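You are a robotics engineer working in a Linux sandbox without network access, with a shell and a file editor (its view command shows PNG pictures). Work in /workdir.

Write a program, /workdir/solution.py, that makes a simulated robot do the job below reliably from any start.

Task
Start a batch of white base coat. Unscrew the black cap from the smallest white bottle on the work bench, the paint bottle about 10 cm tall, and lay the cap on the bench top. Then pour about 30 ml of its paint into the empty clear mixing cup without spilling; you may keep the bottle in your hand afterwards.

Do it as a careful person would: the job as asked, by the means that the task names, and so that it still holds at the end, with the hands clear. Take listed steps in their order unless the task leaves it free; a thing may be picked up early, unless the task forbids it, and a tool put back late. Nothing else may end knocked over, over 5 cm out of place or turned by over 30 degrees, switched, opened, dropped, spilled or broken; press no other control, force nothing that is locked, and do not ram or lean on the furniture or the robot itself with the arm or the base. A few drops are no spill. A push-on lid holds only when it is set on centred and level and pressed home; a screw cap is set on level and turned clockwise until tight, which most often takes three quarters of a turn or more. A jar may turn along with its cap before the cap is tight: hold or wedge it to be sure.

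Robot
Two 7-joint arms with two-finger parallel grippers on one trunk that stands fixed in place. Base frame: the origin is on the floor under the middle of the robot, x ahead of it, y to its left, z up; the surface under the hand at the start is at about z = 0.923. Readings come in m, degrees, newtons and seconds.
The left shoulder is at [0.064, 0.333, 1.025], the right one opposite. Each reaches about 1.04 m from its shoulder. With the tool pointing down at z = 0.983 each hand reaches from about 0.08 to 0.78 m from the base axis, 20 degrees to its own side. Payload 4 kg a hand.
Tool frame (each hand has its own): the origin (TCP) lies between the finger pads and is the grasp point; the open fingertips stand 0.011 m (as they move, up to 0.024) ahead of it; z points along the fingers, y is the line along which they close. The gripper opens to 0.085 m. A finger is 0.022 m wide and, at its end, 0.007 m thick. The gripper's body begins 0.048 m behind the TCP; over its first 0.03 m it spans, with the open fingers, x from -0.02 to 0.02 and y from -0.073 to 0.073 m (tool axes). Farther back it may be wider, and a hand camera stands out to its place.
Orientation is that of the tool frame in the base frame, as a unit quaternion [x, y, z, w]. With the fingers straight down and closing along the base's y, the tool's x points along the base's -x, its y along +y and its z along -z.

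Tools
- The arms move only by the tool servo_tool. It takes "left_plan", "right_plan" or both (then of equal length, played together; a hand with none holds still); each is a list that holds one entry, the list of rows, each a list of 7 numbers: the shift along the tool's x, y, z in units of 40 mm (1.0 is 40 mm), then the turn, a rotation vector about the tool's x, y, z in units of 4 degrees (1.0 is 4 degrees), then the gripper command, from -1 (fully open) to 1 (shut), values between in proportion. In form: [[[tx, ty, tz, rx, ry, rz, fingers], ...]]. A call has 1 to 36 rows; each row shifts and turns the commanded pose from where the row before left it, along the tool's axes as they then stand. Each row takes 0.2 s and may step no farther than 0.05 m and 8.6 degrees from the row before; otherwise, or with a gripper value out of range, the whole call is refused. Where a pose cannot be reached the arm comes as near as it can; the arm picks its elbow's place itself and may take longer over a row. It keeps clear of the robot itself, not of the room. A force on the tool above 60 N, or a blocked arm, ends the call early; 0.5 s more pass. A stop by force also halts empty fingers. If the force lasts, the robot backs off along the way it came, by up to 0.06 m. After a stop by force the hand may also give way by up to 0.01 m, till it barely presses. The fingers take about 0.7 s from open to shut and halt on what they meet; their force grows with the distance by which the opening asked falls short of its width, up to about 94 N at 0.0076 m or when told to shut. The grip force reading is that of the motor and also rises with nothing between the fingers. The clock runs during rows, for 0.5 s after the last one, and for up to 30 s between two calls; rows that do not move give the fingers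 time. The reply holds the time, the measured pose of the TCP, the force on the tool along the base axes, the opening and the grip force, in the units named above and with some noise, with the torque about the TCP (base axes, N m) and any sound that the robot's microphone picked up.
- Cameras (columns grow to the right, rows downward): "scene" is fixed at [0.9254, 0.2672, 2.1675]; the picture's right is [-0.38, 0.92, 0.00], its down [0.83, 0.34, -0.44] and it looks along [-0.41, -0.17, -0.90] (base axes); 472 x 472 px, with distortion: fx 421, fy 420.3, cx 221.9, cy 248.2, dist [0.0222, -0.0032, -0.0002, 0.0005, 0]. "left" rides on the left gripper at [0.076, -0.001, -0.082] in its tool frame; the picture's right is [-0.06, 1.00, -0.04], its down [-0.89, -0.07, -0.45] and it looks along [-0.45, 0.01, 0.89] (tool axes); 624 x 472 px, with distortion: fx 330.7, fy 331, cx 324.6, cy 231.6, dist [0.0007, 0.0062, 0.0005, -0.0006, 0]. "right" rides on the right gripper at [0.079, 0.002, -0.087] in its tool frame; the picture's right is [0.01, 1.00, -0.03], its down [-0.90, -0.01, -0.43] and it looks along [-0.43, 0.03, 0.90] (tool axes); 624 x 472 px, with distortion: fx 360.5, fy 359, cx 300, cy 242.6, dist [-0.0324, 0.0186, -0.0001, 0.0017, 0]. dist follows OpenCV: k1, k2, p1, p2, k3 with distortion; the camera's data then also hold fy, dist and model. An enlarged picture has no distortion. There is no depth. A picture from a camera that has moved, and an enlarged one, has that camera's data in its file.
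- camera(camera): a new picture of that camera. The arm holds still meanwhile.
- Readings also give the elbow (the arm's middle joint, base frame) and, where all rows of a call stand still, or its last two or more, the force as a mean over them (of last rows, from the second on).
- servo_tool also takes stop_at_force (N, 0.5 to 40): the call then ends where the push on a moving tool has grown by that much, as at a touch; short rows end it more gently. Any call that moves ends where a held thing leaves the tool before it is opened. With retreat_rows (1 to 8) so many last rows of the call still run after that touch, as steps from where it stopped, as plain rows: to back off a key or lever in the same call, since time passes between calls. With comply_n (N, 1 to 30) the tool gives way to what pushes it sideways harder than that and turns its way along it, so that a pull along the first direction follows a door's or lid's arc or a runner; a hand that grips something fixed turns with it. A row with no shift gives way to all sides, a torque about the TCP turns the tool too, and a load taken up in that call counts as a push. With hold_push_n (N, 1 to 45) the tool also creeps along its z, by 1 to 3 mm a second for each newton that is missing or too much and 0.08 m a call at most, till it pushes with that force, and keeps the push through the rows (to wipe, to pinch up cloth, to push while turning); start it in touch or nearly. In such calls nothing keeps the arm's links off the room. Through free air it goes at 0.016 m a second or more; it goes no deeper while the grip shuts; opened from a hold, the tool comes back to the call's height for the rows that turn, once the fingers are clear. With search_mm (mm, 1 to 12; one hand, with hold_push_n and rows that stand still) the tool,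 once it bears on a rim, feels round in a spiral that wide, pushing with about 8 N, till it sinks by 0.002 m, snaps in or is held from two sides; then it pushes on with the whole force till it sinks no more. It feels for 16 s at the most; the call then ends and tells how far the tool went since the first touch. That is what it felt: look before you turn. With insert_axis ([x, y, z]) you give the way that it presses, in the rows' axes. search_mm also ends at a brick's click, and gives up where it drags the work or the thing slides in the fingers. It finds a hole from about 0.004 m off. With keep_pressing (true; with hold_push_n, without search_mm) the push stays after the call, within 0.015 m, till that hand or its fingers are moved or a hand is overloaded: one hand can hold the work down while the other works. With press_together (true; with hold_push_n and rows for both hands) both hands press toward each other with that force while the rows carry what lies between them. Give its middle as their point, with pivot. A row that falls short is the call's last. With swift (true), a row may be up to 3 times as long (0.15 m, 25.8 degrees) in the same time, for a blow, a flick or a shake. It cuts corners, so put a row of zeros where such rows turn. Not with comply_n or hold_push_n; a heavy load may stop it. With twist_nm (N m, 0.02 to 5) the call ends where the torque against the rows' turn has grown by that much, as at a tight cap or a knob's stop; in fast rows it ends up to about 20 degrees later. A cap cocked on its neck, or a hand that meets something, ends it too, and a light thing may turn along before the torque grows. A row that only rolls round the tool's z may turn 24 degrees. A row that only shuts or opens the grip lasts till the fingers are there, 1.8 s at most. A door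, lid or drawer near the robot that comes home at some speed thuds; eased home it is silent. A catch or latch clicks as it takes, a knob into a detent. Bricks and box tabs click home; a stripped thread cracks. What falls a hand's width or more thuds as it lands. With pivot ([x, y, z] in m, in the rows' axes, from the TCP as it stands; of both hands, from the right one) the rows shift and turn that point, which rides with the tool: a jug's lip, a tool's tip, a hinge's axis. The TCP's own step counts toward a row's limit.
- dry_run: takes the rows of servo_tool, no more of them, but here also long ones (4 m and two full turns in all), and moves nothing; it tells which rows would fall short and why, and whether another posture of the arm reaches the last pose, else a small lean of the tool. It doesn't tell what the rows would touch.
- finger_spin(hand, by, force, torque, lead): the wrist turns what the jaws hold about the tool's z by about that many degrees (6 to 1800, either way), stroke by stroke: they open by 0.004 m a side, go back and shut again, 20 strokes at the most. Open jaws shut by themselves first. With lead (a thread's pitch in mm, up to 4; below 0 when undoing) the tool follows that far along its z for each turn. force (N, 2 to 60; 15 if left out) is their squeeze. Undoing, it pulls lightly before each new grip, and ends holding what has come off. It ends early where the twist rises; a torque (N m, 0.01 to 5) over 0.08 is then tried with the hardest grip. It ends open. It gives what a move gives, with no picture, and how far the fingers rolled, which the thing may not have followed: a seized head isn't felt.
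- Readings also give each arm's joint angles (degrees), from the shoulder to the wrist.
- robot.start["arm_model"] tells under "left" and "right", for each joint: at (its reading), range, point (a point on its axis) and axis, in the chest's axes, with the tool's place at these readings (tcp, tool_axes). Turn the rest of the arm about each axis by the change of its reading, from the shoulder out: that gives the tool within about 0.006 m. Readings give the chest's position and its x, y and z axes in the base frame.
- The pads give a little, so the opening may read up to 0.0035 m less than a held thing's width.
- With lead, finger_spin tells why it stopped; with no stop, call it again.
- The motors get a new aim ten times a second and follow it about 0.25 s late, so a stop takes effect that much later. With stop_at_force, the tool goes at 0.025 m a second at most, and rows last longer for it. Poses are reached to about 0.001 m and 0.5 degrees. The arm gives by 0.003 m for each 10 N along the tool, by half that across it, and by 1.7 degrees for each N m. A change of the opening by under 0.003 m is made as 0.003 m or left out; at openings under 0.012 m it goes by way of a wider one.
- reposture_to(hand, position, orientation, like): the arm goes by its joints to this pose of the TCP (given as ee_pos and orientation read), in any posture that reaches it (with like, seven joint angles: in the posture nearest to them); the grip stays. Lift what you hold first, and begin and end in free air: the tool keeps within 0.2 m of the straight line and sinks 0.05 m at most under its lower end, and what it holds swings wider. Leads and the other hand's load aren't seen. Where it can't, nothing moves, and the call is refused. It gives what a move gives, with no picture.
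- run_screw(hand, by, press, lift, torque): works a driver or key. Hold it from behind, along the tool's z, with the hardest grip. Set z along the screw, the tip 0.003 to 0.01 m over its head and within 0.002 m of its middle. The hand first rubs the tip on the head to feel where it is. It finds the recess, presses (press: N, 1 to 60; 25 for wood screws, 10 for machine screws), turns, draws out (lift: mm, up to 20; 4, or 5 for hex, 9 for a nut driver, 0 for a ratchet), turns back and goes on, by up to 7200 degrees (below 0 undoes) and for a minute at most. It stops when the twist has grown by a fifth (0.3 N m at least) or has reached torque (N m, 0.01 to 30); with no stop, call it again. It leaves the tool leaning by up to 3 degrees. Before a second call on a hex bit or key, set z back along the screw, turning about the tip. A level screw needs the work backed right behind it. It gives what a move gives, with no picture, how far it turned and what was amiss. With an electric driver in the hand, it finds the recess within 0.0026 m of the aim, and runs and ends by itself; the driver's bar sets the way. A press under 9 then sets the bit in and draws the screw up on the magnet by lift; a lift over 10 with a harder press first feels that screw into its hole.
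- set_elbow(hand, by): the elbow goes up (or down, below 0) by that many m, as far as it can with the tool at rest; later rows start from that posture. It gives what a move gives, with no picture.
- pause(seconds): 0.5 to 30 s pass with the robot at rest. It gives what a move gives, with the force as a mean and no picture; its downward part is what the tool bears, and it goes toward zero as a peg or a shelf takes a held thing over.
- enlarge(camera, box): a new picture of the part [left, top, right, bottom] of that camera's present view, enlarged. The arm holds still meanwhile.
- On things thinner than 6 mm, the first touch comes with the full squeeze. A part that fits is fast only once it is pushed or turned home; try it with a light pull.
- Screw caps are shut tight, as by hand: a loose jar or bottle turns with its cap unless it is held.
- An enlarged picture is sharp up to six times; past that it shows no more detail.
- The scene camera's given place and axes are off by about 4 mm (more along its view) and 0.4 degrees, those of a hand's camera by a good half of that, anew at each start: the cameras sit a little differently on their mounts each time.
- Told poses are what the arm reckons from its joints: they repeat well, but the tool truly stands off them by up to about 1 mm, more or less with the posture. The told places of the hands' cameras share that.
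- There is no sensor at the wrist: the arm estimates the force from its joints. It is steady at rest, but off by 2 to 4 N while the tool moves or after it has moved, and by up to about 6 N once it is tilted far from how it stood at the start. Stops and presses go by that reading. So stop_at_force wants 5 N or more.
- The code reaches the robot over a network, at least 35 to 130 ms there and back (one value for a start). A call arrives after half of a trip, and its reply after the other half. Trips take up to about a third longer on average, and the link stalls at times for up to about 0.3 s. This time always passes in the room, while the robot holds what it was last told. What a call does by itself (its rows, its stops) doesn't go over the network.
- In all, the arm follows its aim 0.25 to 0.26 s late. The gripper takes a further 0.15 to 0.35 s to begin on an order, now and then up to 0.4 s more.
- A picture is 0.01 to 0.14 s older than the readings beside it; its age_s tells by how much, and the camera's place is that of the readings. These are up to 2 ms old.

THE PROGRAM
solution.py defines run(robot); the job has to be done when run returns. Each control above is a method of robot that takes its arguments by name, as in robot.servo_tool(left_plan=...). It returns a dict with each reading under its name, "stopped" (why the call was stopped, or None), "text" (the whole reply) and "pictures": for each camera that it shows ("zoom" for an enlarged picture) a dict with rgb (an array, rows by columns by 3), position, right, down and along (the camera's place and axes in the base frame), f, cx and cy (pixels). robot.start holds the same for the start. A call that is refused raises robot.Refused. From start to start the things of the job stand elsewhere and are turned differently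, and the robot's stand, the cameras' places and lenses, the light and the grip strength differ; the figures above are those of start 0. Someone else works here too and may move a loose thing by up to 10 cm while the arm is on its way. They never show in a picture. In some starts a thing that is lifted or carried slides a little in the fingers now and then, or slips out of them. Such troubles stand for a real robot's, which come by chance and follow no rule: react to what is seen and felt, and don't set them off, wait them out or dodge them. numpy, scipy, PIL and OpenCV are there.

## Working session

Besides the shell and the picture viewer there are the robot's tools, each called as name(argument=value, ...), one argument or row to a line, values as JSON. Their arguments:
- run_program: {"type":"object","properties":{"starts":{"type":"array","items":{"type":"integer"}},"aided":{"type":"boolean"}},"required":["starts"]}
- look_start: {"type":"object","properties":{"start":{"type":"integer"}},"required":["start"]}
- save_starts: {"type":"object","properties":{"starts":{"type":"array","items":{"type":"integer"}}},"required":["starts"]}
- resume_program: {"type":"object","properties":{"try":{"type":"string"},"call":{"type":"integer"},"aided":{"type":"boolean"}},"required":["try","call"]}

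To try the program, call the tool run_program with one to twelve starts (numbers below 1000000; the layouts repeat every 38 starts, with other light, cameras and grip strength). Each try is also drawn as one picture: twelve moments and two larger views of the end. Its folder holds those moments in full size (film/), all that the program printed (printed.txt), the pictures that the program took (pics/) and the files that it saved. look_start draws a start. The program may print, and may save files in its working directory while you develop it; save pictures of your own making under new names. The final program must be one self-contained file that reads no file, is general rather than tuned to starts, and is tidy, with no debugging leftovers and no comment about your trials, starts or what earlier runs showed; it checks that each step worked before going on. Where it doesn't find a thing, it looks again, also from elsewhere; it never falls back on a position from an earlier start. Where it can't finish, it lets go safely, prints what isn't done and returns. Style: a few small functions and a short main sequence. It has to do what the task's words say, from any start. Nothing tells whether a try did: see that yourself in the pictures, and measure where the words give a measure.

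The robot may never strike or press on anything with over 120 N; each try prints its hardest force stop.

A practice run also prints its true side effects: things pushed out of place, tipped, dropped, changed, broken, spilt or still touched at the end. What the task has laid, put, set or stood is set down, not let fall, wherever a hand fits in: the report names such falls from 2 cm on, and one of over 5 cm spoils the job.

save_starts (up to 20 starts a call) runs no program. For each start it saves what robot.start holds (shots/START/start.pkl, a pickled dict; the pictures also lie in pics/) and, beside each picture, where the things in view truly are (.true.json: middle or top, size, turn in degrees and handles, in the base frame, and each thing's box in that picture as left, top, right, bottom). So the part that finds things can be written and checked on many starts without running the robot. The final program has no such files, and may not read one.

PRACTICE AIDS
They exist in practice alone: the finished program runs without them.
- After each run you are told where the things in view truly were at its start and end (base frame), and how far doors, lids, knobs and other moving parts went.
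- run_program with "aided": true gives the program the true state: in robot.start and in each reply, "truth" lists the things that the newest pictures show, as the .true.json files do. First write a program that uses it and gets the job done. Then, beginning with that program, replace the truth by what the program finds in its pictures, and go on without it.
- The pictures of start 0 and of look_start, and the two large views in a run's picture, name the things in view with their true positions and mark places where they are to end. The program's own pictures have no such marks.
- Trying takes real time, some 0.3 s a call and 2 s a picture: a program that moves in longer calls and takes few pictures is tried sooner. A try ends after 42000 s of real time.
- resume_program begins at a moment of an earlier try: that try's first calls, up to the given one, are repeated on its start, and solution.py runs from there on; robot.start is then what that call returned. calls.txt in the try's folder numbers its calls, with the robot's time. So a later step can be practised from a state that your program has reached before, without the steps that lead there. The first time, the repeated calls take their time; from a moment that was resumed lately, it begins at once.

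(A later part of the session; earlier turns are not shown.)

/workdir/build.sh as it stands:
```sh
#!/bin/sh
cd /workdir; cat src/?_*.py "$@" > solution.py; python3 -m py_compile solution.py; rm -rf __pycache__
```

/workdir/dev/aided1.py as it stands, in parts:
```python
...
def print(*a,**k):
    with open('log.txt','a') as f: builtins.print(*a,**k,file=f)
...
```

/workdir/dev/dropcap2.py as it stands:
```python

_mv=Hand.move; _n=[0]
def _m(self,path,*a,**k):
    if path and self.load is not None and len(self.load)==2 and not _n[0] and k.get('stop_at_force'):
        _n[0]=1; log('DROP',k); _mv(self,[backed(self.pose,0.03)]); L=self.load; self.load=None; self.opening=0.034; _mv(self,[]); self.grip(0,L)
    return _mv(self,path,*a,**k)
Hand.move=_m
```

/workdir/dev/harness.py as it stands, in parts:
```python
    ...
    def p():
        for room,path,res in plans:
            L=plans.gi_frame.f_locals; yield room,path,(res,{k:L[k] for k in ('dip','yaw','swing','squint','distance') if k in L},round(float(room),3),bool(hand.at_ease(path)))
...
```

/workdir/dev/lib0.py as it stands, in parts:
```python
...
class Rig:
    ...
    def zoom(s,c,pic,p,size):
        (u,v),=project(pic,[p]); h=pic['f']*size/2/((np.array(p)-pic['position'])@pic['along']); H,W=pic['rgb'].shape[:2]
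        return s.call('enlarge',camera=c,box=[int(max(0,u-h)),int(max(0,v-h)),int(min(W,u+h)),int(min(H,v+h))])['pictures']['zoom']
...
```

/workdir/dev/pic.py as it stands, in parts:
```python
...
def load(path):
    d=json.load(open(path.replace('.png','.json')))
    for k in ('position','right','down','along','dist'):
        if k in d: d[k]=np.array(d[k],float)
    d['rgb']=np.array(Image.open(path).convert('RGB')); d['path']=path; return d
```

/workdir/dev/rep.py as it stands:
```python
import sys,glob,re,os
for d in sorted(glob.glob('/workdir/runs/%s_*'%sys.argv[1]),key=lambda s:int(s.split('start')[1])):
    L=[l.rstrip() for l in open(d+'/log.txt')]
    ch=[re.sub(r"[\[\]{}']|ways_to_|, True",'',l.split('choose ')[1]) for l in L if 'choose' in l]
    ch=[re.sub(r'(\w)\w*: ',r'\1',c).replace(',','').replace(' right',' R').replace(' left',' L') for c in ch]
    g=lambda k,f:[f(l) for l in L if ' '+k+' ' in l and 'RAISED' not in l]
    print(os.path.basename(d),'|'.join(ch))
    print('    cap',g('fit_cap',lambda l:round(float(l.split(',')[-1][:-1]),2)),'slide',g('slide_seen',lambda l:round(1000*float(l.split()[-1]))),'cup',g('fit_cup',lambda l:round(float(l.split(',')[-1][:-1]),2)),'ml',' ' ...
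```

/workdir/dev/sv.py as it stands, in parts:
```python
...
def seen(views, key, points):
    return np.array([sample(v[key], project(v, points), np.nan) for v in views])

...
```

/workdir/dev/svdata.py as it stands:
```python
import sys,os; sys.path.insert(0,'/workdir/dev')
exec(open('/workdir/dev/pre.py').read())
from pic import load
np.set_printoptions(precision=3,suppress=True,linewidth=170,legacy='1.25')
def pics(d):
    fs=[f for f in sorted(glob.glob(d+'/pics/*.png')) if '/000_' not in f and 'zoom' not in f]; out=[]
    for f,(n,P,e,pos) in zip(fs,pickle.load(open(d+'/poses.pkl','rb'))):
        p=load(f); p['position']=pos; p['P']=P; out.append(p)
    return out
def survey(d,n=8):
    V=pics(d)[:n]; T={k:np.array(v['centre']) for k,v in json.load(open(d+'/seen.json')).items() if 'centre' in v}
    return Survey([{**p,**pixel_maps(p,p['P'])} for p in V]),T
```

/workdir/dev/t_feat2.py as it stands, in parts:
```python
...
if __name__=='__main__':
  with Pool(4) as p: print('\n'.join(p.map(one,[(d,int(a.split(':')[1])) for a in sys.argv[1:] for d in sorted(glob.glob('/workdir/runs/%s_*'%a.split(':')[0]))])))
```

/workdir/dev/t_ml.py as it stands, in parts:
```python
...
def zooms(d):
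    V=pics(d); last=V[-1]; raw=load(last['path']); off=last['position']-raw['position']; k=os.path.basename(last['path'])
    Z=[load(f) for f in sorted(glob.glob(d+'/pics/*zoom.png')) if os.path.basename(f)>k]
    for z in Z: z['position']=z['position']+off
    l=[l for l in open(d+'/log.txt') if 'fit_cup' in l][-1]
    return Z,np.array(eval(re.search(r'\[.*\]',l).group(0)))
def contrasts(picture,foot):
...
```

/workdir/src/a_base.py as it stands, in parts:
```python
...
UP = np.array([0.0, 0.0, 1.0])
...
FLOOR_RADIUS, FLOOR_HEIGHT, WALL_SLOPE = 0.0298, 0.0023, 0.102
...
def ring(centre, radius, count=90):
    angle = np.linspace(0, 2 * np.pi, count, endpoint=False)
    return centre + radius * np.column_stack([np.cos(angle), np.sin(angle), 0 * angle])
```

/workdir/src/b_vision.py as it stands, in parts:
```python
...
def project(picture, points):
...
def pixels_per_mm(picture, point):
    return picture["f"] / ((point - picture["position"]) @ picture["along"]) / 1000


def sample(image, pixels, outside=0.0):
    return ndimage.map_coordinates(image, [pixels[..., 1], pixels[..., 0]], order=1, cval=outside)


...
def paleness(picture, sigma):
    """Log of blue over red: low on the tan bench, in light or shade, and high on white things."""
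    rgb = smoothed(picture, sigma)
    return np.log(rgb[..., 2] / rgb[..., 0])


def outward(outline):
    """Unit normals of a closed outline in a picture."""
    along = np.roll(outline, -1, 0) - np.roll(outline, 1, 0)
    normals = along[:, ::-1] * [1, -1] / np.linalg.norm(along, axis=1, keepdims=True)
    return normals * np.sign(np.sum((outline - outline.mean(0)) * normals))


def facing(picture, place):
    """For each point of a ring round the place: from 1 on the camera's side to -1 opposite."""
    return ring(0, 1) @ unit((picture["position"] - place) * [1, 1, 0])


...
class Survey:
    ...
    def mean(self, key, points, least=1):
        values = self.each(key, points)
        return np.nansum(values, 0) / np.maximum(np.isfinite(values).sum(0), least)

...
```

run_program(
  starts=[123],
  aided=true,
)

```text
start 123: the program ran to its end; ended at 289 s after 168 calls; force stops 0; side effects: none; picture: runs/025_start123/film.png
truly, at the start (base frame, m): white paint bottle middle [0.416, -0.096, 0.974], turned -45.0 degrees; work bench top top [0.57, 0.159, 0.925], turned -87.0 degrees; mixing cup middle [0.298, 0.012, 0.966], turned -9.0 degrees; bottle cap middle [0.543, 0.174, 1.084], turned -47.0 degrees; bottle cap middle [0.416, -0.096, 1.017], turned -45.0 degrees; gloss clear bottle middle [0.543, 0.174, 1.008], turned -47.0 degrees; bottle cap middle [0.53, 0.401, 1.121], turned -57.0 degrees; paper slip middle [0.541, -0.102, 0.928], its own corners [[0.513, -0.093, 0.927], [0.548, -0.131, 0.927], [0.569, -0.111, 0.927], [0.533, -0.074, 0.927]], 100% lying open; cup lid middle [0.541, -0.102, 0.928], turned -87.0 degrees; nitrile glove middle [0.582, -0.257, 0.936]; reducer bottle middle [0.53, 0.401, 1.027], turned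 -57.0 degrees
truly, at the end (base frame, m): white paint bottle middle [0.304, 0.019, 1.259], turned -37.0 degrees; work bench top top [0.57, 0.159, 0.925], turned -87.0 degrees; mixing cup middle [0.298, 0.012, 0.966], turned -9.0 degrees; bottle cap middle [0.42, -0.001, 0.934], turned -174.0 degrees; paper slip middle [0.541, -0.102, 0.928], its own corners [[0.513, -0.093, 0.927], [0.548, -0.131, 0.927], [0.569, -0.111, 0.927], [0.533, -0.074, 0.927]], 100% lying open; cup lid middle [0.541, -0.102, 0.928], turned -87.0 degrees; nitrile glove middle [0.582, -0.257, 0.936]; bottle cap middle [0.543, 0.174, 1.084], turned -47.0 degrees; gloss clear bottle middle [0.543, 0.174, 1.008], turned -47.0 degrees; tracing pad middle [0.572, -0.535, 0.959], turned -79.0 degrees; plastic bag middle [0.352, -0.62, 0.959]; wrapped panel pack middle [0.57, -0.53, 0.941], turned -81.0 degrees; sketch pad middle [0.579, -0.544, 0.97], turned -81.0 degrees
Looking again: the right hand has lost what it held.
Done: the cap lies on the bench and the cup holds 30 ml.
```

```bash
cd /workdir && cat > dev/sidecap.py <<'EOF'

_fc=fit_cap
def fit_cap(p,m):
    r=_fc(p,m)
    return (r[0],0.3) if m[2]<0.96 else r
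EOF
./build.sh dev/harness.py dev/dropcap2.py dev/sidecap.py
```

```text
(no output)
```

run_program(
  starts=[123],
  aided=true,
)

```text
start 123: the program ran to its end; ended at 300 s after 181 calls; force stops 0; side effects: none; picture: runs/026_start123/film.png
truly, at the start (base frame, m): white paint bottle middle [0.416, -0.096, 0.974], turned -45.0 degrees; work bench top top [0.57, 0.159, 0.925], turned -87.0 degrees; mixing cup middle [0.298, 0.012, 0.966], turned -9.0 degrees; bottle cap middle [0.543, 0.174, 1.084], turned -47.0 degrees; bottle cap middle [0.416, -0.096, 1.017], turned -45.0 degrees; gloss clear bottle middle [0.543, 0.174, 1.008], turned -47.0 degrees; bottle cap middle [0.53, 0.401, 1.121], turned -57.0 degrees; paper slip middle [0.541, -0.102, 0.928], its own corners [[0.513, -0.093, 0.927], [0.548, -0.131, 0.927], [0.569, -0.111, 0.927], [0.533, -0.074, 0.927]], 100% lying open; cup lid middle [0.541, -0.102, 0.928], turned -87.0 degrees; nitrile glove middle [0.582, -0.257, 0.936]; reducer bottle middle [0.53, 0.401, 1.027], turned -57.0 degrees
truly, at the end (base frame, m): white paint bottle middle [0.306, 0.018, 1.259], turned -37.0 degrees; work bench top top [0.57, 0.159, 0.925], turned -87.0 degrees; mixing cup middle [0.298, 0.012, 0.966], turned -9.0 degrees; bottle cap middle [0.396, -0.012, 0.937], turned 160.0 degrees; paper slip middle [0.541, -0.102, 0.928], its own corners [[0.513, -0.093, 0.927], [0.548, -0.131, 0.927], [0.569, -0.111, 0.927], [0.533, -0.074, 0.927]], 100% lying open; cup lid middle [0.541, -0.102, 0.928], turned -87.0 degrees; nitrile glove middle [0.582, -0.257, 0.936]; bottle cap middle [0.543, 0.174, 1.084], turned -47.0 degrees; gloss clear bottle middle [0.543, 0.174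, 1.008], turned -47.0 degrees; tracing pad middle [0.572, -0.535, 0.959], turned -79.0 degrees; plastic bag middle [0.352, -0.62, 0.959]; wrapped panel pack middle [0.57, -0.53, 0.941], turned -81.0 degrees; sketch pad middle [0.579, -0.544, 0.97], turned -81.0 degrees
Looking again: the right hand has lost what it held.
Looking again: the cap is no longer where it was seen.
Done: the cap lies on the bench and the cup holds 30 ml.
```

```bash
cd /workdir && ./build.sh dev/harness.py && tail -3 solution.py | cut -c1-100
```

```text
    log('  truth',[(t['name'][:8],t['centre'],t.get('tilt')) for t in self.readings.get('truth',[]) 
    _V.append((self.name,self.pose,self.camera_error,p['position'])); _pickle.dump(_V,open('poses.pk
Hand.picture=_p
```

run_program(
  starts=[20,21,22,23,24,25],
)

```text
start 20: the program ran to its end; ended at 246 s after 130 calls; force stops 0; side effects: none; picture: runs/027_start20/film.png
truly, at the start (base frame, m): white paint bottle middle [0.588, -0.129, 0.973], turned -46.0 degrees; work bench top top [0.727, 0.138, 0.925], turned -87.0 degrees; mixing cup middle [0.53, 0.13, 0.966], turned -25.0 degrees; bottle cap middle [0.588, -0.129, 1.017], turned -46.0 degrees; bottle cap middle [0.701, 0.16, 1.084], turned -138.0 degrees; gloss clear bottle middle [0.701, 0.16, 1.008], turned -138.0 degrees; bottle cap middle [0.671, 0.374, 1.121], turned -102.0 degrees
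truly, at the end (base frame, m): white paint bottle middle [0.524, 0.141, 1.253], turned 29.0 degrees; work bench top top [0.727, 0.138, 0.925], turned -87.0 degrees; mixing cup middle [0.53, 0.13, 0.966], turned -25.0 degrees; bottle cap middle [0.48, -0.059, 0.933], turned -176.0 degrees; paper slip middle [0.698, -0.124, 0.928], its own corners [[0.67, -0.114, 0.927], [0.706, -0.152, 0.927], [0.726, -0.133, 0.927], [0.691, -0.095, 0.927]], 100% lying open; cup lid middle [0.698, -0.124, 0.928], turned -87.0 degrees; bottle cap middle [0.701, 0.16, 1.084], turned -138.0 degrees; gloss clear bottle middle [0.701, 0.16, 1.008], turned -138.0 degrees; bottle cap middle [0.671, 0.374, 1.121], turned -102.0 degrees; nitrile glove middle [0.74, -0.278, 0.936]; reducer bottle middle [0.671, 0.374, 1.026], turned -102.0 degrees; bottle cap middle [0.756, 0.409, 1.017], turned -146.0 degrees; candy paint bottle middle [0.756, 0.409, 0.973], turned -146.0 degrees
Done: the cap lies on the bench and the cup holds 30 ml.

start 21: the program ran to its end; ended at 270 s after 134 calls; force stops 0; side effects: none; picture: runs/027_start21/film.png
truly, at the start (base frame, m): white paint bottle middle [0.748, 0.022, 0.963], turned 33.0 degrees; work bench top top [0.592, 0.036, 0.914], turned -93.0 degrees; mixing cup middle [0.333, 0.083, 0.955], turned 179.0 degrees; bottle cap middle [0.55, 0.061, 1.073], turned -58.0 degrees; bottle cap middle [0.577, 0.262, 1.11], turned -100.0 degrees; gloss clear bottle middle [0.55, 0.061, 0.997], turned -58.0 degrees; reducer bottle middle [0.577, 0.262, 1.016], turned -100.0 degrees; paper slip middle [0.534, -0.22, 0.917], its own corners [[0.507, -0.208, 0.916], [0.538, -0.25, 0.916], [0.56, -0.233, 0.916], [0.529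, -0.191, 0.916]], 100% lying open; cup lid middle [0.534, -0.22, 0.917], turned -93.0 degrees; bottle cap middle [0.664, 0.323, 1.006], turned -133.0 degrees; nitrile glove middle [0.557, -0.379, 0.925]; candy paint bottle middle [0.664, 0.323, 0.963], turned -133.0 degrees; sanding pad middle [0.584, 0.393, 0.916], turned -87.0 degrees
truly, at the end (base frame, m): white paint bottle middle [0.336, 0.074, 1.246], turned 1.0 degrees; work bench top top [0.592, 0.036, 0.914], turned -93.0 degrees; mixing cup middle [0.333, 0.083, 0.955], turned 179.0 degrees; bottle cap middle [0.55, 0.061, 1.073], turned -58.0 degrees; reducer bottle middle [0.577, 0.262, 1.016], turned -100.0 degrees; bottle cap middle [0.577, 0.262, 1.11], turned -100.0 degrees; bottle cap middle [0.415, -0.008, 0.923], turned -19.0 degrees; sanding pad middle [0.584, 0.393, 0.916], turned -87.0 degrees; gloss clear bottle middle [0.55, 0.061, 0.997], turned -58.0 degrees; bottle cap middle [0.664, 0.323, 1.006], turned -133.0 degrees; candy paint bottle middle [0.664, 0.323, 0.963], turned -133.0 degrees
Done: the cap lies on the bench and the cup holds 30 ml.

start 22: the program ran to its end; ended at 249 s after 133 calls; force stops 0; side effects: none; picture: runs/027_start22/film.png
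truly, at the start (base frame, m): white paint bottle middle [0.62, -0.195, 0.959], turned 101.0 degrees; work bench top top [0.58, 0.08, 0.911], turned -91.0 degrees; mixing cup middle [0.387, 0.181, 0.952], turned 110.0 degrees; bottle cap middle [0.541, 0.101, 1.07], turned -46.0 degrees; gloss clear bottle middle [0.541, 0.101, 0.994], turned -46.0 degrees; bottle cap middle [0.559, 0.314, 1.107], turned -142.0 degrees; bottle cap middle [0.62, -0.195, 1.003], turned 101.0 degrees; paper slip middle [0.531, -0.178, 0.914], its own corners [[0.504, -0.167, 0.913], [0.536, -0.207, 0.913], [0.558, -0.19, 0.913], [0.526, -0.149, 0.913]], 100% lying open; cup lid middle [0.531, -0.178, 0.914], turned -91.0 degrees; nitrile glove middle [0.56, -0.336, 0.922]; reducer bottle middle [0.559, 0.314, 1.012], turned -142.0 degrees; bottle cap middle [0.646, 0.366, 1.003], turned -163.0 degrees
truly, at the end (base frame, m): white paint bottle middle [0.38, 0.187, 1.245], turned 152.0 degrees; work bench top top [0.58, 0.08, 0.911], turned -91.0 degrees; mixing cup middle [0.387, 0.181, 0.952], turned 110.0 degrees; bottle cap middle [0.38, -0.099, 0.919], turned -18.0 degrees; gloss clear bottle middle [0.541, 0.101, 0.994], turned -46.0 degrees; bottle cap middle [0.541, 0.101, 1.07], turned -46.0 degrees; paper slip middle [0.531, -0.178, 0.914], its own corners [[0.504, -0.167, 0.913], [0.536, -0.207, 0.913], [0.558, -0.19, 0.913], [0.526, -0.149, 0.913]], 100% lying open; cup lid middle [0.531, -0.178, 0.914], turned -91.0 degrees; bottle cap middle [0.559, 0.314, 1.107], turned -142.0 degrees; reducer bottle middle [0.559, 0.314, 1.012], turned -142.0 degrees; nitrile glove middle [0.56, -0.336, 0.922]; bottle cap middle [0.646, 0.366, 1.003], turned -163.0 degrees; candy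 paint bottle middle [0.646, 0.366, 0.959], turned -163.0 degrees; sanding pad middle [0.538, 0.431, 0.913], turned -65.0 degrees
Done: the cap lies on the bench and the cup holds 29 ml.

start 23: the program ran to its end; ended at 237 s after 124 calls; force stops 0; side effects: none; picture: runs/027_start23/film.png
truly, at the start (base frame, m): white paint bottle middle [0.409, -0.041, 0.973], turned 138.0 degrees; work bench top top [0.583, 0.146, 0.925], turned -91.0 degrees; mixing cup middle [0.738, 0.127, 0.966], turned -20.0 degrees; bottle cap middle [0.409, -0.041, 1.017], turned 138.0 degrees; bottle cap middle [0.562, 0.163, 1.084], turned -41.0 degrees; gloss clear bottle middle [0.562, 0.163, 1.008], turned -41.0 degrees; bottle cap middle [0.555, 0.388, 1.121], turned -65.0 degrees; paper slip middle [0.533, -0.113, 0.928], its own corners [[0.506, -0.101, 0.927], [0.538, -0.142, 0.927], [0.56, -0.124, 0.927], [0.528, -0.084, 0.927]], 100% lying open; cup lid middle [0.533, -0.113, 0.928], turned -91.0 degrees; nitrile glove middle [0.562, -0.27, 0.936]; reducer bottle middle [0.555, 0.388, 1.026], turned -65.0 degrees
truly, at the end (base frame, m): white paint bottle middle [0.74, 0.135, 1.258], turned 155.0 degrees; work bench top top [0.583, 0.146, 0.925], turned -91.0 degrees; mixing cup middle [0.738, 0.127, 0.966], turned -20.0 degrees; paper slip middle [0.533, -0.113, 0.928], its own corners [[0.506, -0.101, 0.927], [0.538, -0.142, 0.927], [0.56, -0.124, 0.927], [0.528, -0.084, 0.927]], 100% lying open; cup lid middle [0.533, -0.113, 0.928], turned -91.0 degrees; nitrile glove middle [0.757, -0.258, 0.936]; bottle cap middle [0.562, 0.163, 1.084], turned -41.0 degrees; gloss clear bottle middle [0.562, 0.163, 1.008], turned -41.0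 degrees; nitrile glove middle [0.562, -0.27, 0.936]; bottle cap middle [0.555, 0.388, 1.121], turned -65.0 degrees; bottle cap middle [0.379, 0.04, 0.933], turned -7.0 degrees; cotton swab middle [0.78, 0.333, 0.926], turned -57.0 degrees; reducer bottle middle [0.555, 0.388, 1.026], turned -65.0 degrees; masking film roll middle [0.799, -0.415, 0.934], turned -23.0 degrees; candy paint bottle middle [0.647, 0.421, 0.973], turned -53.0 degrees
Done: the cap lies on the bench and the cup holds 29 ml.

start 24: the program ran to its end; ended at 263 s after 133 calls; force stops 0; side effects: none; picture: runs/027_start24/film.png
truly, at the start (base frame, m): white paint bottle middle [0.424, 0.132, 0.972], turned -67.0 degrees; work bench top top [0.606, -0.06, 0.924], turned 83.0 degrees; mixing cup middle [0.752, -0.11, 0.965], turned 120.0 degrees; bottle cap middle [0.424, 0.132, 1.016], turned -67.0 degrees; bottle cap middle [0.626, -0.083, 1.083], turned 53.0 degrees; cotton swab middle [0.4, -0.131, 0.926], turned -157.0 degrees; bottle cap middle [0.598, -0.282, 1.12], turned 76.0 degrees; gloss clear bottle middle [0.626, -0.083, 1.007], turned 53.0 degrees; nitrile glove middle [0.47, 0.358, 0.935]; bottle cap middle [0.538, -0.328, 1.016], turned 97.0 degrees; reducer bottle middle [0.598, -0.282, 1.025], turned 76.0 degrees; candy paint bottle middle [0.538, -0.328, 0.972], turned 97.0 degrees; paper towel middle [0.351, -0.402, 0.935], its own corners [[0.446, -0.466, 0.931], [0.425, -0.326, 0.928], [0.257, -0.332, 0.925], [0.28, -0.482, 0.924]], 82% lying open; paper slip middle [0.68, 0.193, 0.927], its own corners [[0.705, 0.179, 0.926], [0.677, 0.222, 0.926], [0.654, 0.207, 0.926], [0.682, 0.164, 0.926]], 100% lying open
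truly, at the end (base frame, m): white paint bottle middle [0.752, -0.12, 1.258], turned -106.0 degrees; work bench top top [0.606, -0.06, 0.924], turned 83.0 degrees; mixing cup middle [0.752, -0.11, 0.965], turned 120.0 degrees; paper slip middle [0.68, 0.193, 0.927], its own corners [[0.705, 0.179, 0.926], [0.677, 0.222, 0.926], [0.654, 0.207, 0.926], [0.682, 0.164, 0.926]], 100% lying open; cup lid middle [0.68, 0.193, 0.927], turned 83.0 degrees; gloss clear bottle middle [0.626, -0.083, 1.007], turned 53.0 degrees; bottle cap middle [0.626, -0.083, 1.083], turned 53.0 degrees; bottle cap middle [0.598, -0.282, 1.12], turned 76.0 degrees; nitrile glove middle [0.665, 0.353, 0.935]; reducer bottle middle [0.598, -0.282, 1.025], turned 76.0 degrees; bottle cap middle [0.38, 0.06, 0.932], turned -113.0 degrees; bottle cap middle [0.538, -0.328, 1.016], turned 97.0 degrees; nitrile glove middle [0.47, 0.358, 0.935]; cotton swab middle [0.4, -0.131, 0.926], turned -157.0 degrees; candy paint bottle middle [0.538, -0.328, 0.972], turned 97.0 degrees
Done: the cap lies on the bench and the cup holds 30 ml.

start 25: the program ran to its end; ended at 249 s after 133 calls; force stops 0; side effects: none; picture: runs/027_start25/film.png
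truly, at the start (base frame, m): white paint bottle middle [0.477, -0.259, 0.96], turned 163.0 degrees; work bench top top [0.589, 0.118, 0.912], turned -90.0 degrees; mixing cup middle [0.417, 0.132, 0.953], turned -150.0 degrees; bottle cap middle [0.564, 0.148, 1.071], turned -137.0 degrees; gloss clear bottle middle [0.564, 0.148, 0.995], turned -137.0 degrees; bottle cap middle [0.477, -0.259, 1.004], turned 163.0 degrees; bottle cap middle [0.561, 0.339, 1.108], turned -63.0 degrees; paper slip middle [0.548, -0.142, 0.915], its own corners [[0.52, -0.131, 0.914], [0.554, -0.171, 0.914], [0.575, -0.153, 0.914], [0.541, -0.113, 0.914]], 100% lying open; cup lid middle [0.548, -0.142, 0.915], turned -90.0 degrees; reducer bottle middle [0.561, 0.339, 1.013], turned -63.0 degrees; nitrile glove middle [0.581, -0.299, 0.923]; plastic bag middle [0.333, -0.65, 0.946]; tracing pad middle [0.558, -0.571, 0.951], turned -81.0 degrees; bottle cap middle [0.634, 0.384, 1.004], turned -142.0 degrees; sketch pad middle [0.566, -0.581, 0.961], turned -83.0 degrees; wrapped panel pack middle [0.556, -0.571, 0.93], turned -84.0 degrees
truly, at the end (base frame, m): white paint bottle middle [0.419, 0.141, 1.246], turned -142.0 degrees; work bench top top [0.589, 0.118, 0.912], turned -90.0 degrees; mixing cup middle [0.417, 0.132, 0.953], turned -150.0 degrees; bottle cap middle [0.398, -0.077, 0.92], turned 48.0 degrees; paper slip middle [0.548, -0.142, 0.915], its own corners [[0.52, -0.131, 0.914], [0.554, -0.171, 0.914], [0.575, -0.153, 0.914], [0.541, -0.113, 0.914]], 100% lying open; cup lid middle [0.548, -0.142, 0.915], turned -90.0 degrees; bottle cap middle [0.564, 0.148, 1.071], turned -137.0 degrees; gloss clear bottle middle [0.564, 0.148, 0.995], turned -137.0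 degrees; bottle cap middle [0.561, 0.339, 1.108], turned -63.0 degrees; nitrile glove middle [0.581, -0.299, 0.923]; reducer bottle middle [0.561, 0.339, 1.013], turned -63.0 degrees; bottle cap middle [0.634, 0.384, 1.004], turned -142.0 degrees; nitrile glove middle [0.776, -0.281, 0.923]; candy paint bottle middle [0.634, 0.384, 0.96], turned -142.0 degrees
Done: the cap lies on the bench and the cup holds 29 ml.
```

```bash
cd /workdir && python3 dev/rep.py 027; ls dev; ls runs/027_start20/pics | grep zoom | tail -4; cat runs/027_start20/printed.txt
```

```text
027_start20 take R d75 y0 0.152|set_down R y-30 0.048|pour L y20 s-30 0.028|watch R y40 s0 d0.31 0.05
    cap [1.0, 0.97, 0.99] slide [3, -1] cup [0.9] ml 0 0 0 0 0 0 3 8 11 16 22 26 26 28 29 29 30 
027_start21 take L d60 y0 0.044|set_down L y-30 0.033|pour R y20 s-30 0.041|watch L y40 s0 d0.31 0.066
    cap [1.0, 1.0, 0.98] slide [2, -2] cup [0.92] ml 0 0 0 0 0 0 0 5 10 15 18 24 26 27 28 29 29 30 
027_start22 take R d75 y0 0.195|set_down R y-30 0.045|pour L y40 s30 0.041|watch R y40 s0 d0.31 0.064
    cap [1.0, 1.0, 1.0] slide [3, -2] cup [0.96] ml 0 0 0 0 0 0 0 6 11 14 18 24 26 27 28 28 29 29 
027_start23 take R d75 y0 0.141|set_down R y-30 0.049|pour L y60 s-30 0.043|watch R y40 s0 d0.31 0.066
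    cap [1.0, 0.97, 1.0] slide [2, -3] cup [0.93] ml 0 0 0 0 0 0 0 8 11 16 21 25 26 29 29 
027_start24 take L d75 y0 0.179|set_down L y-30 0.048|pour R y50 s-30 0.022|watch L y40 s0 d0.31 0.066
    cap [1.0, 1.0, 0.99] slide [3, -2] cup [0.93] ml 0 0 0 0 0 0 0 4 8 13 18 23 26 26 28 29 29 30 
027_start25 take R d75 y0 0.274|set_down R y-30 0.046|pour L y40 s-30 0.041|watch R y40 s0 d0.31 0.057
    cap [1.0, 0.9, 1.0] slide [1, -3] cup [0.92] ml 0 0 0 0 0 0 0 0 8 13 18 22 24 26 27 28 28 29 
a_base_old.py
aided1.py
b_vision_old.py
cal.py
dropcap.py
dropcap2.py
e1.py
e2.py
e3.py
e4.py
ed.py
fault1.py
harness.py
joints.py
kin.py
lib0.py
lib1.py
m.png
m0.png
m1.png
mont.py
only_survey.py
peek.py
pic.py
pre.py
rep.py
sidecap.py
slides.py
stop1.py
sv.py
sv2.py
svdata.py
t_cap.py
t_cap2.py
t_cap3.py
t_crop.py
t_cup.py
t_fall.py
t_feat.py
t_feat2.py
t_fing.py
t_gap.py
t_ml.py
t_ml2.py
t_plan.py
t_plan2.py
t_plan3.py
t_plan4.py
t_stay.py
t_sv.py
topple.py
touch.py
truth.py
147_zoom.json
147_zoom.png
151_zoom.json
151_zoom.png
Done: the cap lies on the bench and the cup holds 30 ml.
```

View /workdir/runs/027_start21/film.png

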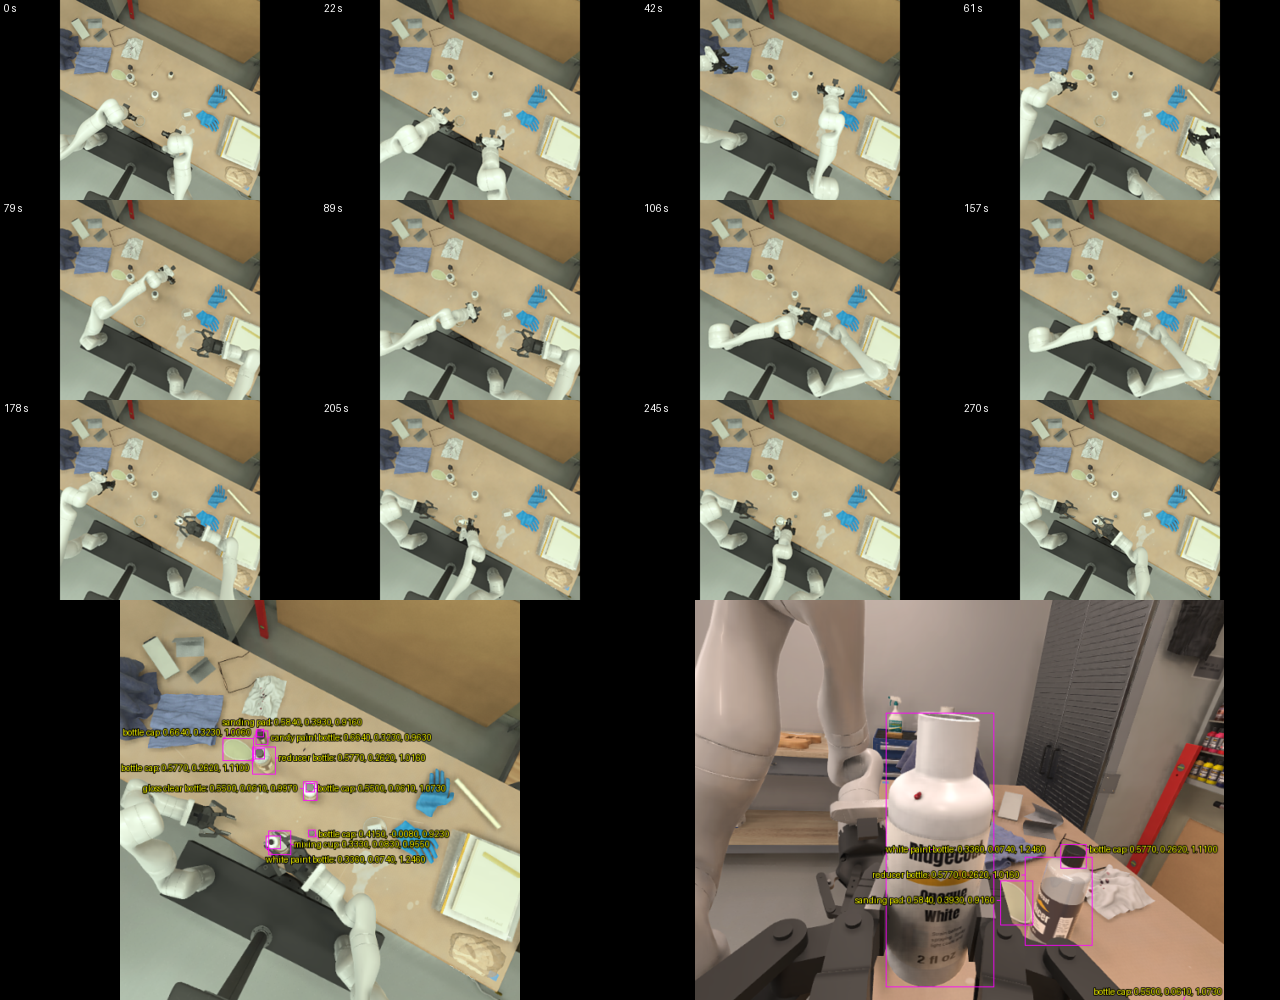

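```bash
cd /workdir && cat > dev/lastzoom.py <<'EOF'
import sys,glob,cv2,numpy as np
ims=[]
for d in sorted(glob.glob('/workdir/runs/%s_*'%sys.argv[1]),key=lambda s:int(s.split('start')[1])):
    z=sorted(glob.glob(d+'/pics/*_zoom.png'))
    im=cv2.imread(z[-1]) if z else np.zeros((400,400,3),np.uint8)
    s=400/max(im.shape[:2]); im=cv2.resize(im,None,fx=s,fy=s,interpolation=cv2.INTER_AREA)
    c=np.zeros((400,400,3),np.uint8); c[:im.shape[0],:im.shape[1]]=im
    cv2.putText(c,d.split('start')[1],(5,25),0,0.8,(0,0,255),2); ims.append(c)
n=3 if len(ims)<=6 else 4
while len(ims)%n: ims.append(np.zeros_like(ims[0]))
cv2.imwrite(sys.argv[2],np.vstack([np.hstack(ims[i:i+n]) for i in range(0,len(ims),n)]))
EOF
python3 dev/lastzoom.py 027 dev/z027.png
```

```text
(no output)
```

View /workdir/dev/z027.png

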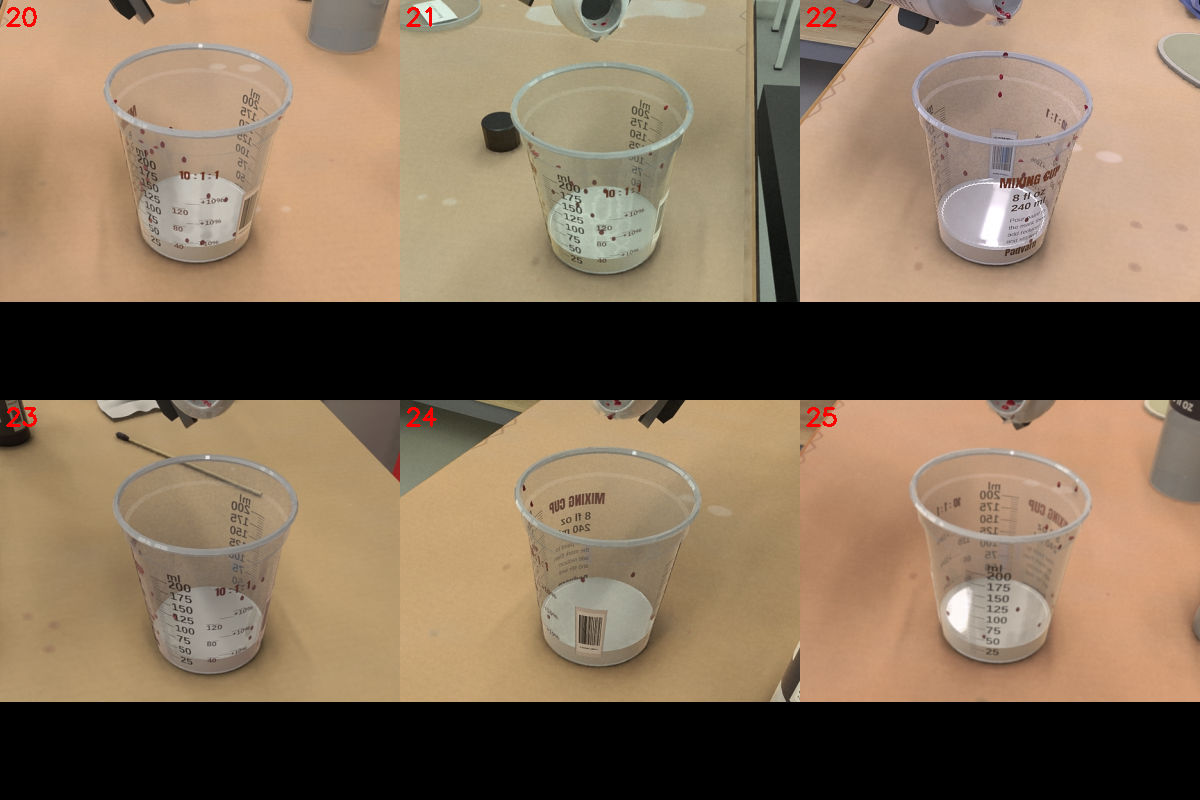

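```bash
cd /workdir && python3 - <<'EOF'
import cv2,glob,numpy as np
out=[]
for s,box in ((25,(0.30,0.55,0.62,0.92)),(23,(0.34,0.58,0.70,0.95))):
    im=cv2.imread(sorted(glob.glob(f'runs/027_start{s}/pics/*_zoom.png'))[-1]); h,w=im.shape[:2]
    c=im[int(box[1]*h):int(box[3]*h),int(box[0]*w):int(box[2]*w)]
    out.append(cv2.resize(c,(640,560),interpolation=cv2.INTER_CUBIC))
cv2.imwrite('dev/z1.png',np.hstack(out))
EOF
```

```text
(no output)
```

View /workdir/dev/z1.png

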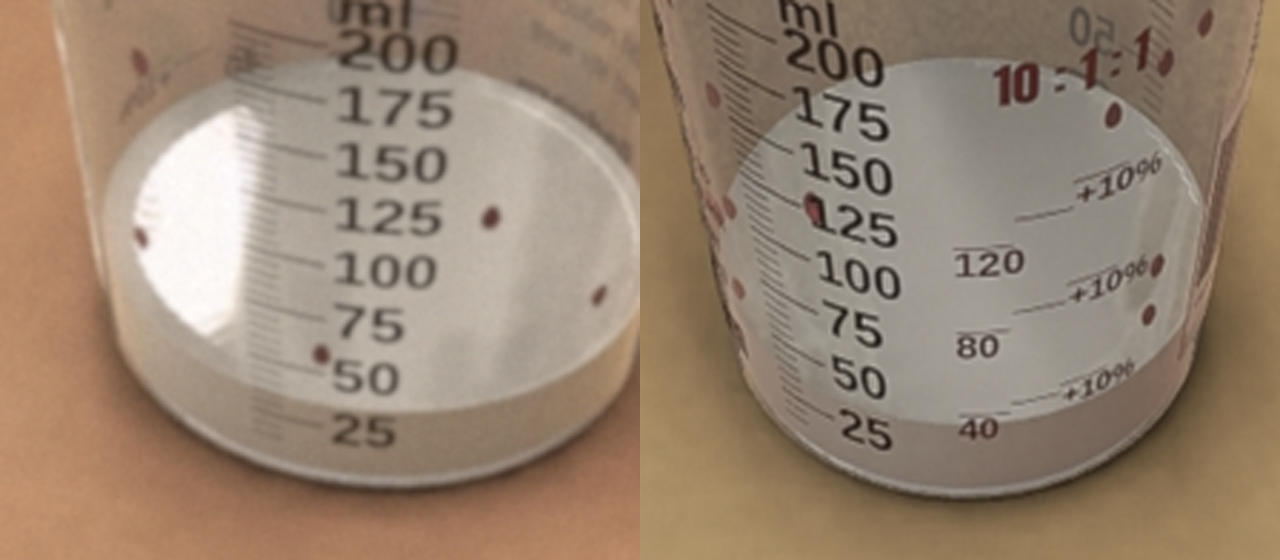

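```bash
cd /workdir && python3 -c "
import json
d=json.load(open('runs/026_start123/seen.json'))
print(d['mixing cup']); print(d['white paint bottle'])"; sed -n 1,60p dev/t_ml2.py | cut -c1-170
```

```text
{'name': 'mixing cup', 'centre': [0.298, 0.012, 0.966], 'size': [0.08, 0.078, 0.082], 'yaw': -9.0, 'tilt': 0, 'foot_top_z': [0.925, 1.007]}
{'name': 'white paint bottle', 'centre': [0.416, -0.096, 0.974], 'size': [0.036, 0.036, 0.097], 'yaw': -45.0, 'tilt': 0, 'foot_top_z': [0.925, 1.022]}
from t_ml import *
from multiprocessing import Pool
def one(d):
    try: Z,foot=zooms(d)
    except IndexError: return ''
    out=[]
    for z in Z[1:]:
        v,C=contrasts(z,foot); n,f=np.maximum(C,0).T; both=np.sqrt(np.outer(n,f))*(np.abs(v-v[:,None])<9)
        out.append('%.0f(%.0f)'%(paint_ml(z,foot),100*both.max()))
    return d[-7:]+' '+' '.join(out)
with Pool(4) as p: print('\n'.join(filter(None,p.map(one,sorted(glob.glob('/workdir/runs/013*'))))))
```

```bash
cd /workdir/dev && sed -n 1,30p t_ml.py | cut -c1-200; cat > t_scale.py <<'EOF'
from t_ml import *
d='/workdir/runs/027_start25'
import json
def load(f):
    j=json.load(open(f[:-4]+'.json')); p={k:(np.array(v) if isinstance(v,list) else v) for k,v in j.items()}; p['rgb']=cv2.imread(f)[...,::-1].copy(); return p
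print(json.load(open(sorted(glob.glob(d+'/pics/*zoom.json'))[-1])))
EOF
python3 t_scale.py | cut -c1-600
```

```text
from svdata import *
import re
def zooms(d):
    V=pics(d); last=V[-1]; raw=load(last['path']); off=last['position']-raw['position']; k=os.path.basename(last['path'])
    Z=[load(f) for f in sorted(glob.glob(d+'/pics/*zoom.png')) if os.path.basename(f)>k]
    for z in Z: z['position']=z['position']+off
    l=[l for l in open(d+'/log.txt') if 'fit_cup' in l][-1]
    return Z,np.array(eval(re.search(r'\[.*\]',l).group(0)))
def contrasts(picture,foot):
    scale = pixels_per_mm(picture, foot)
    pale, side = paleness(picture, 0.25 * scale), facing(picture, foot)
    depths = np.arange(0, 0.022, 0.0001)
    radii = FLOOR_RADIUS + WALL_SLOPE * depths
    volumes = 1e6 * np.pi / 3 * depths * (FLOOR_RADIUS ** 2 + FLOOR_RADIUS * radii + radii ** 2)
    C = []
    for depth, radius in zip(depths, radii):
        edge = project(picture, ring(foot + (FLOOR_HEIGHT + depth) * UP, radius))
        across = 0.5 * scale * outward(edge)
        step = np.clip(sample(pale, edge - across) - sample(pale, edge + across), -0.15, 0.15)
        C.append([step[side > 0.4].mean(), step[side < -0.4].mean()])
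    return volumes,np.array(C)
if __name__=='__main__':
  for d in sys.argv[1:]:
    Z,foot=zooms('/workdir/runs/'+d); out=[]
    for z in Z[1:]:
        v,C=contrasts(z,foot); out.append('%.0f/%.0f(%.0f,%.0f)'%(*v[C.argmax(0)],*100*C.max(0)))
    print(d,' '.join(out))
{'position': [0.4325, -0.1049, 1.1118], 'right': [0.9944, 0.0498, 0.0933], 'down': [0.0968, -0.7846, -0.6124], 'along': [0.0427, 0.618, -0.7851], 'f': 800.5, 'cx': 355.0, 'cy': 525.0, 'age_s': 0.037}
```

```bash
cd /workdir/dev && cat > t_scale.py <<'EOF'
from t_ml import *
Z,foot=zooms('/workdir/runs/027_start25'); z=Z[-1]; print(foot,z['rgb'].shape)
v,C=contrasts(z,foot); print('near/far',v[C.argmax(0)],(FLOOR_HEIGHT+0.0001*C.argmax(0)))
a0=np.arctan2(*(z['position']-foot)[1::-1])
def unwrap(z,a0,t):
    h=np.arange(0.075,0,-0.0001)[:,None]; a=a0+np.linspace(-0.9,0.9,400)[None]
    r=FLOOR_RADIUS+WALL_SLOPE*(h-FLOOR_HEIGHT)+t
    P=np.stack([r*np.cos(a),r*np.sin(a),h+0*a],-1)+foot
    px=project(z,P).astype(np.float32)
    im=cv2.remap(z['rgb'][...,::-1].copy(),px[...,0],px[...,1],cv2.INTER_CUBIC)
    depths=np.arange(0,0.07,0.00005); radii=FLOOR_RADIUS+WALL_SLOPE*depths
    vol=1e6*np.pi/3*depths*(FLOOR_RADIUS**2+FLOOR_RADIUS*radii+radii**2)
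    for ml in (25,30,50,75,100,125,150,175,200):
        y=int(round((0.075-FLOOR_HEIGHT-np.interp(ml,vol,depths))/0.0001))
        for x in range(0,400,40): cv2.line(im,(x,y),(x+6,y),(0,0,255) if ml!=30 else (0,200,0),1)
    return im
cv2.imwrite('z2.png',np.hstack([unwrap(z,a0,0.0003),unwrap(z,a0+np.pi,0.0003),unwrap(Z[0],a0+np.pi,0.0003)]))
EOF
python3 t_scale.py
```

```text
[0.417 0.132 0.911] (471, 624, 3)
near/far [26.78  30.958] [0.012 0.013]
```

View /workdir/dev/z2.png

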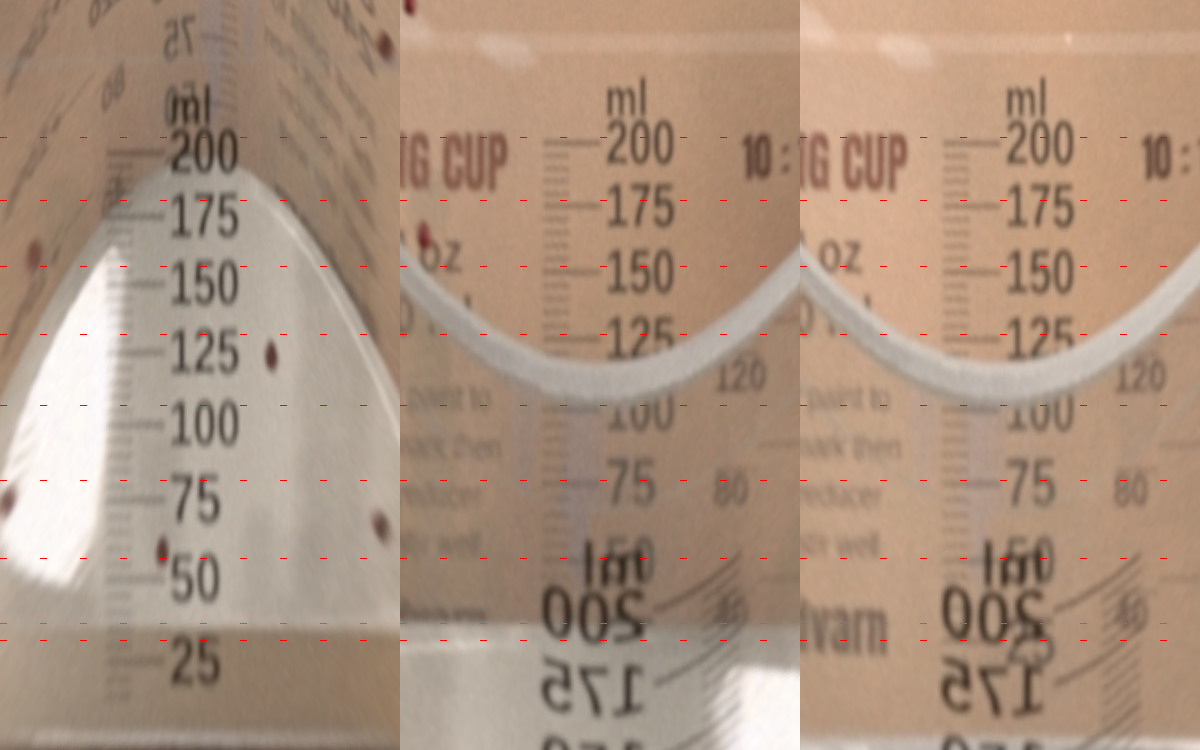

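```bash
cd /workdir/dev && cat > t_floor.py <<'EOF'
from t_ml import *
from multiprocessing import Pool
def surf(picture,foot):
    scale = pixels_per_mm(picture, foot)
    pale, side = paleness(picture, 0.25 * scale), facing(picture, foot)
    hs=np.arange(-0.001,0.02,0.0001); C=[]
    for h in hs:
        edge = project(picture, ring(foot + h * UP, FLOOR_RADIUS+0.0005+WALL_SLOPE*(h-FLOOR_HEIGHT)))
        across = 0.5 * scale * outward(edge)
        step = np.clip(sample(pale, edge - across) - sample(pale, edge + across), -0.5, 0.5)
        C.append([step[side > 0.4].mean(), step[side < -0.4].mean()])
    C=np.array(C); return 1000*hs[C.argmax(0)],C.max(0)
def one(d):
    try: Z,foot=zooms(d)
    except Exception: return None
    for i,z in enumerate(Z):
        h,c=surf(z,foot)
        if c[1]>0.1: return (round(h[1],1),round(h[0],1),np.round(c,2).tolist(),d[14:],os.path.basename(z['path']) if 'path' in z else i)
D=[d for n in ('013','014','015','016','017','018','019','020','021','022','025','026','027') for d in glob.glob('/workdir/runs/%s_*'%n)]
with Pool(4) as p: R=sorted(filter(None,p.map(one,D)))
print(len(R))
for r in R[:14]: print(r)
print([r[0] for r in R])
EOF
python3 t_floor.py 2>&1 | sed 's/np.float64//g'
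```

```text
40
(1.0, 0.8, [0.23999999463558197, 0.14000000059604645], '013_start43', '075_zoom.png')
(1.1, 0.7, [0.25999999046325684, 0.18000000715255737], '013_start45', '075_zoom.png')
(1.1, 0.8, [0.20000000298023224, 0.12999999523162842], '013_start39', '075_zoom.png')
(1.2, 0.5, [0.20000000298023224, 0.14000000059604645], '018_start54', '090_zoom.png')
(1.2, 0.6, [0.20000000298023224, 0.14000000059604645], '013_start38', '075_zoom.png')
(1.2, 0.6, [0.23000000417232513, 0.17000000178813934], '025_start123', '131_zoom.png')
(1.2, 0.7, [0.18000000715255737, 0.12999999523162842], '013_start46', '074_zoom.png')
(1.2, 0.7, [0.1899999976158142, 0.11999999731779099], '018_start49', '090_zoom.png')
(1.2, 0.7, [0.20999999344348907, 0.10999999940395355], '018_start56', '091_zoom.png')
(1.2, 0.7, [0.23000000417232513, 0.12999999523162842], '022_start120', '094_zoom.png')
(1.2, 0.7, [0.23000000417232513, 0.1599999964237213], '026_start123', '138_zoom.png')
(1.2, 0.7, [0.23999999463558197, 0.17000000178813934], '019_start16', '091_zoom.png')
(1.2, 0.7, [0.25, 0.18000000715255737], '027_start24', '095_zoom.png')
(1.2, 0.7, [0.28999999165534973, 0.17000000178813934], '013_start42', '111_zoom.png')
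[1.0, 1.1, 1.1, 1.2, 1.2, 1.2, 1.2, 1.2, 1.2, 1.2, 1.2, 1.2, 1.2, 1.2, 1.2, 1.2, 1.2, 1.3, 1.3, 1.3, 1.3, 1.3, 1.3, 1.3, 1.3, 1.3, 1.3, 1.3, 1.3, 1.4, 1.4, 1.4, 1.4, 1.4, 1.4, 1.4, 1.5, 1.5, 1.5, 1.5]
```

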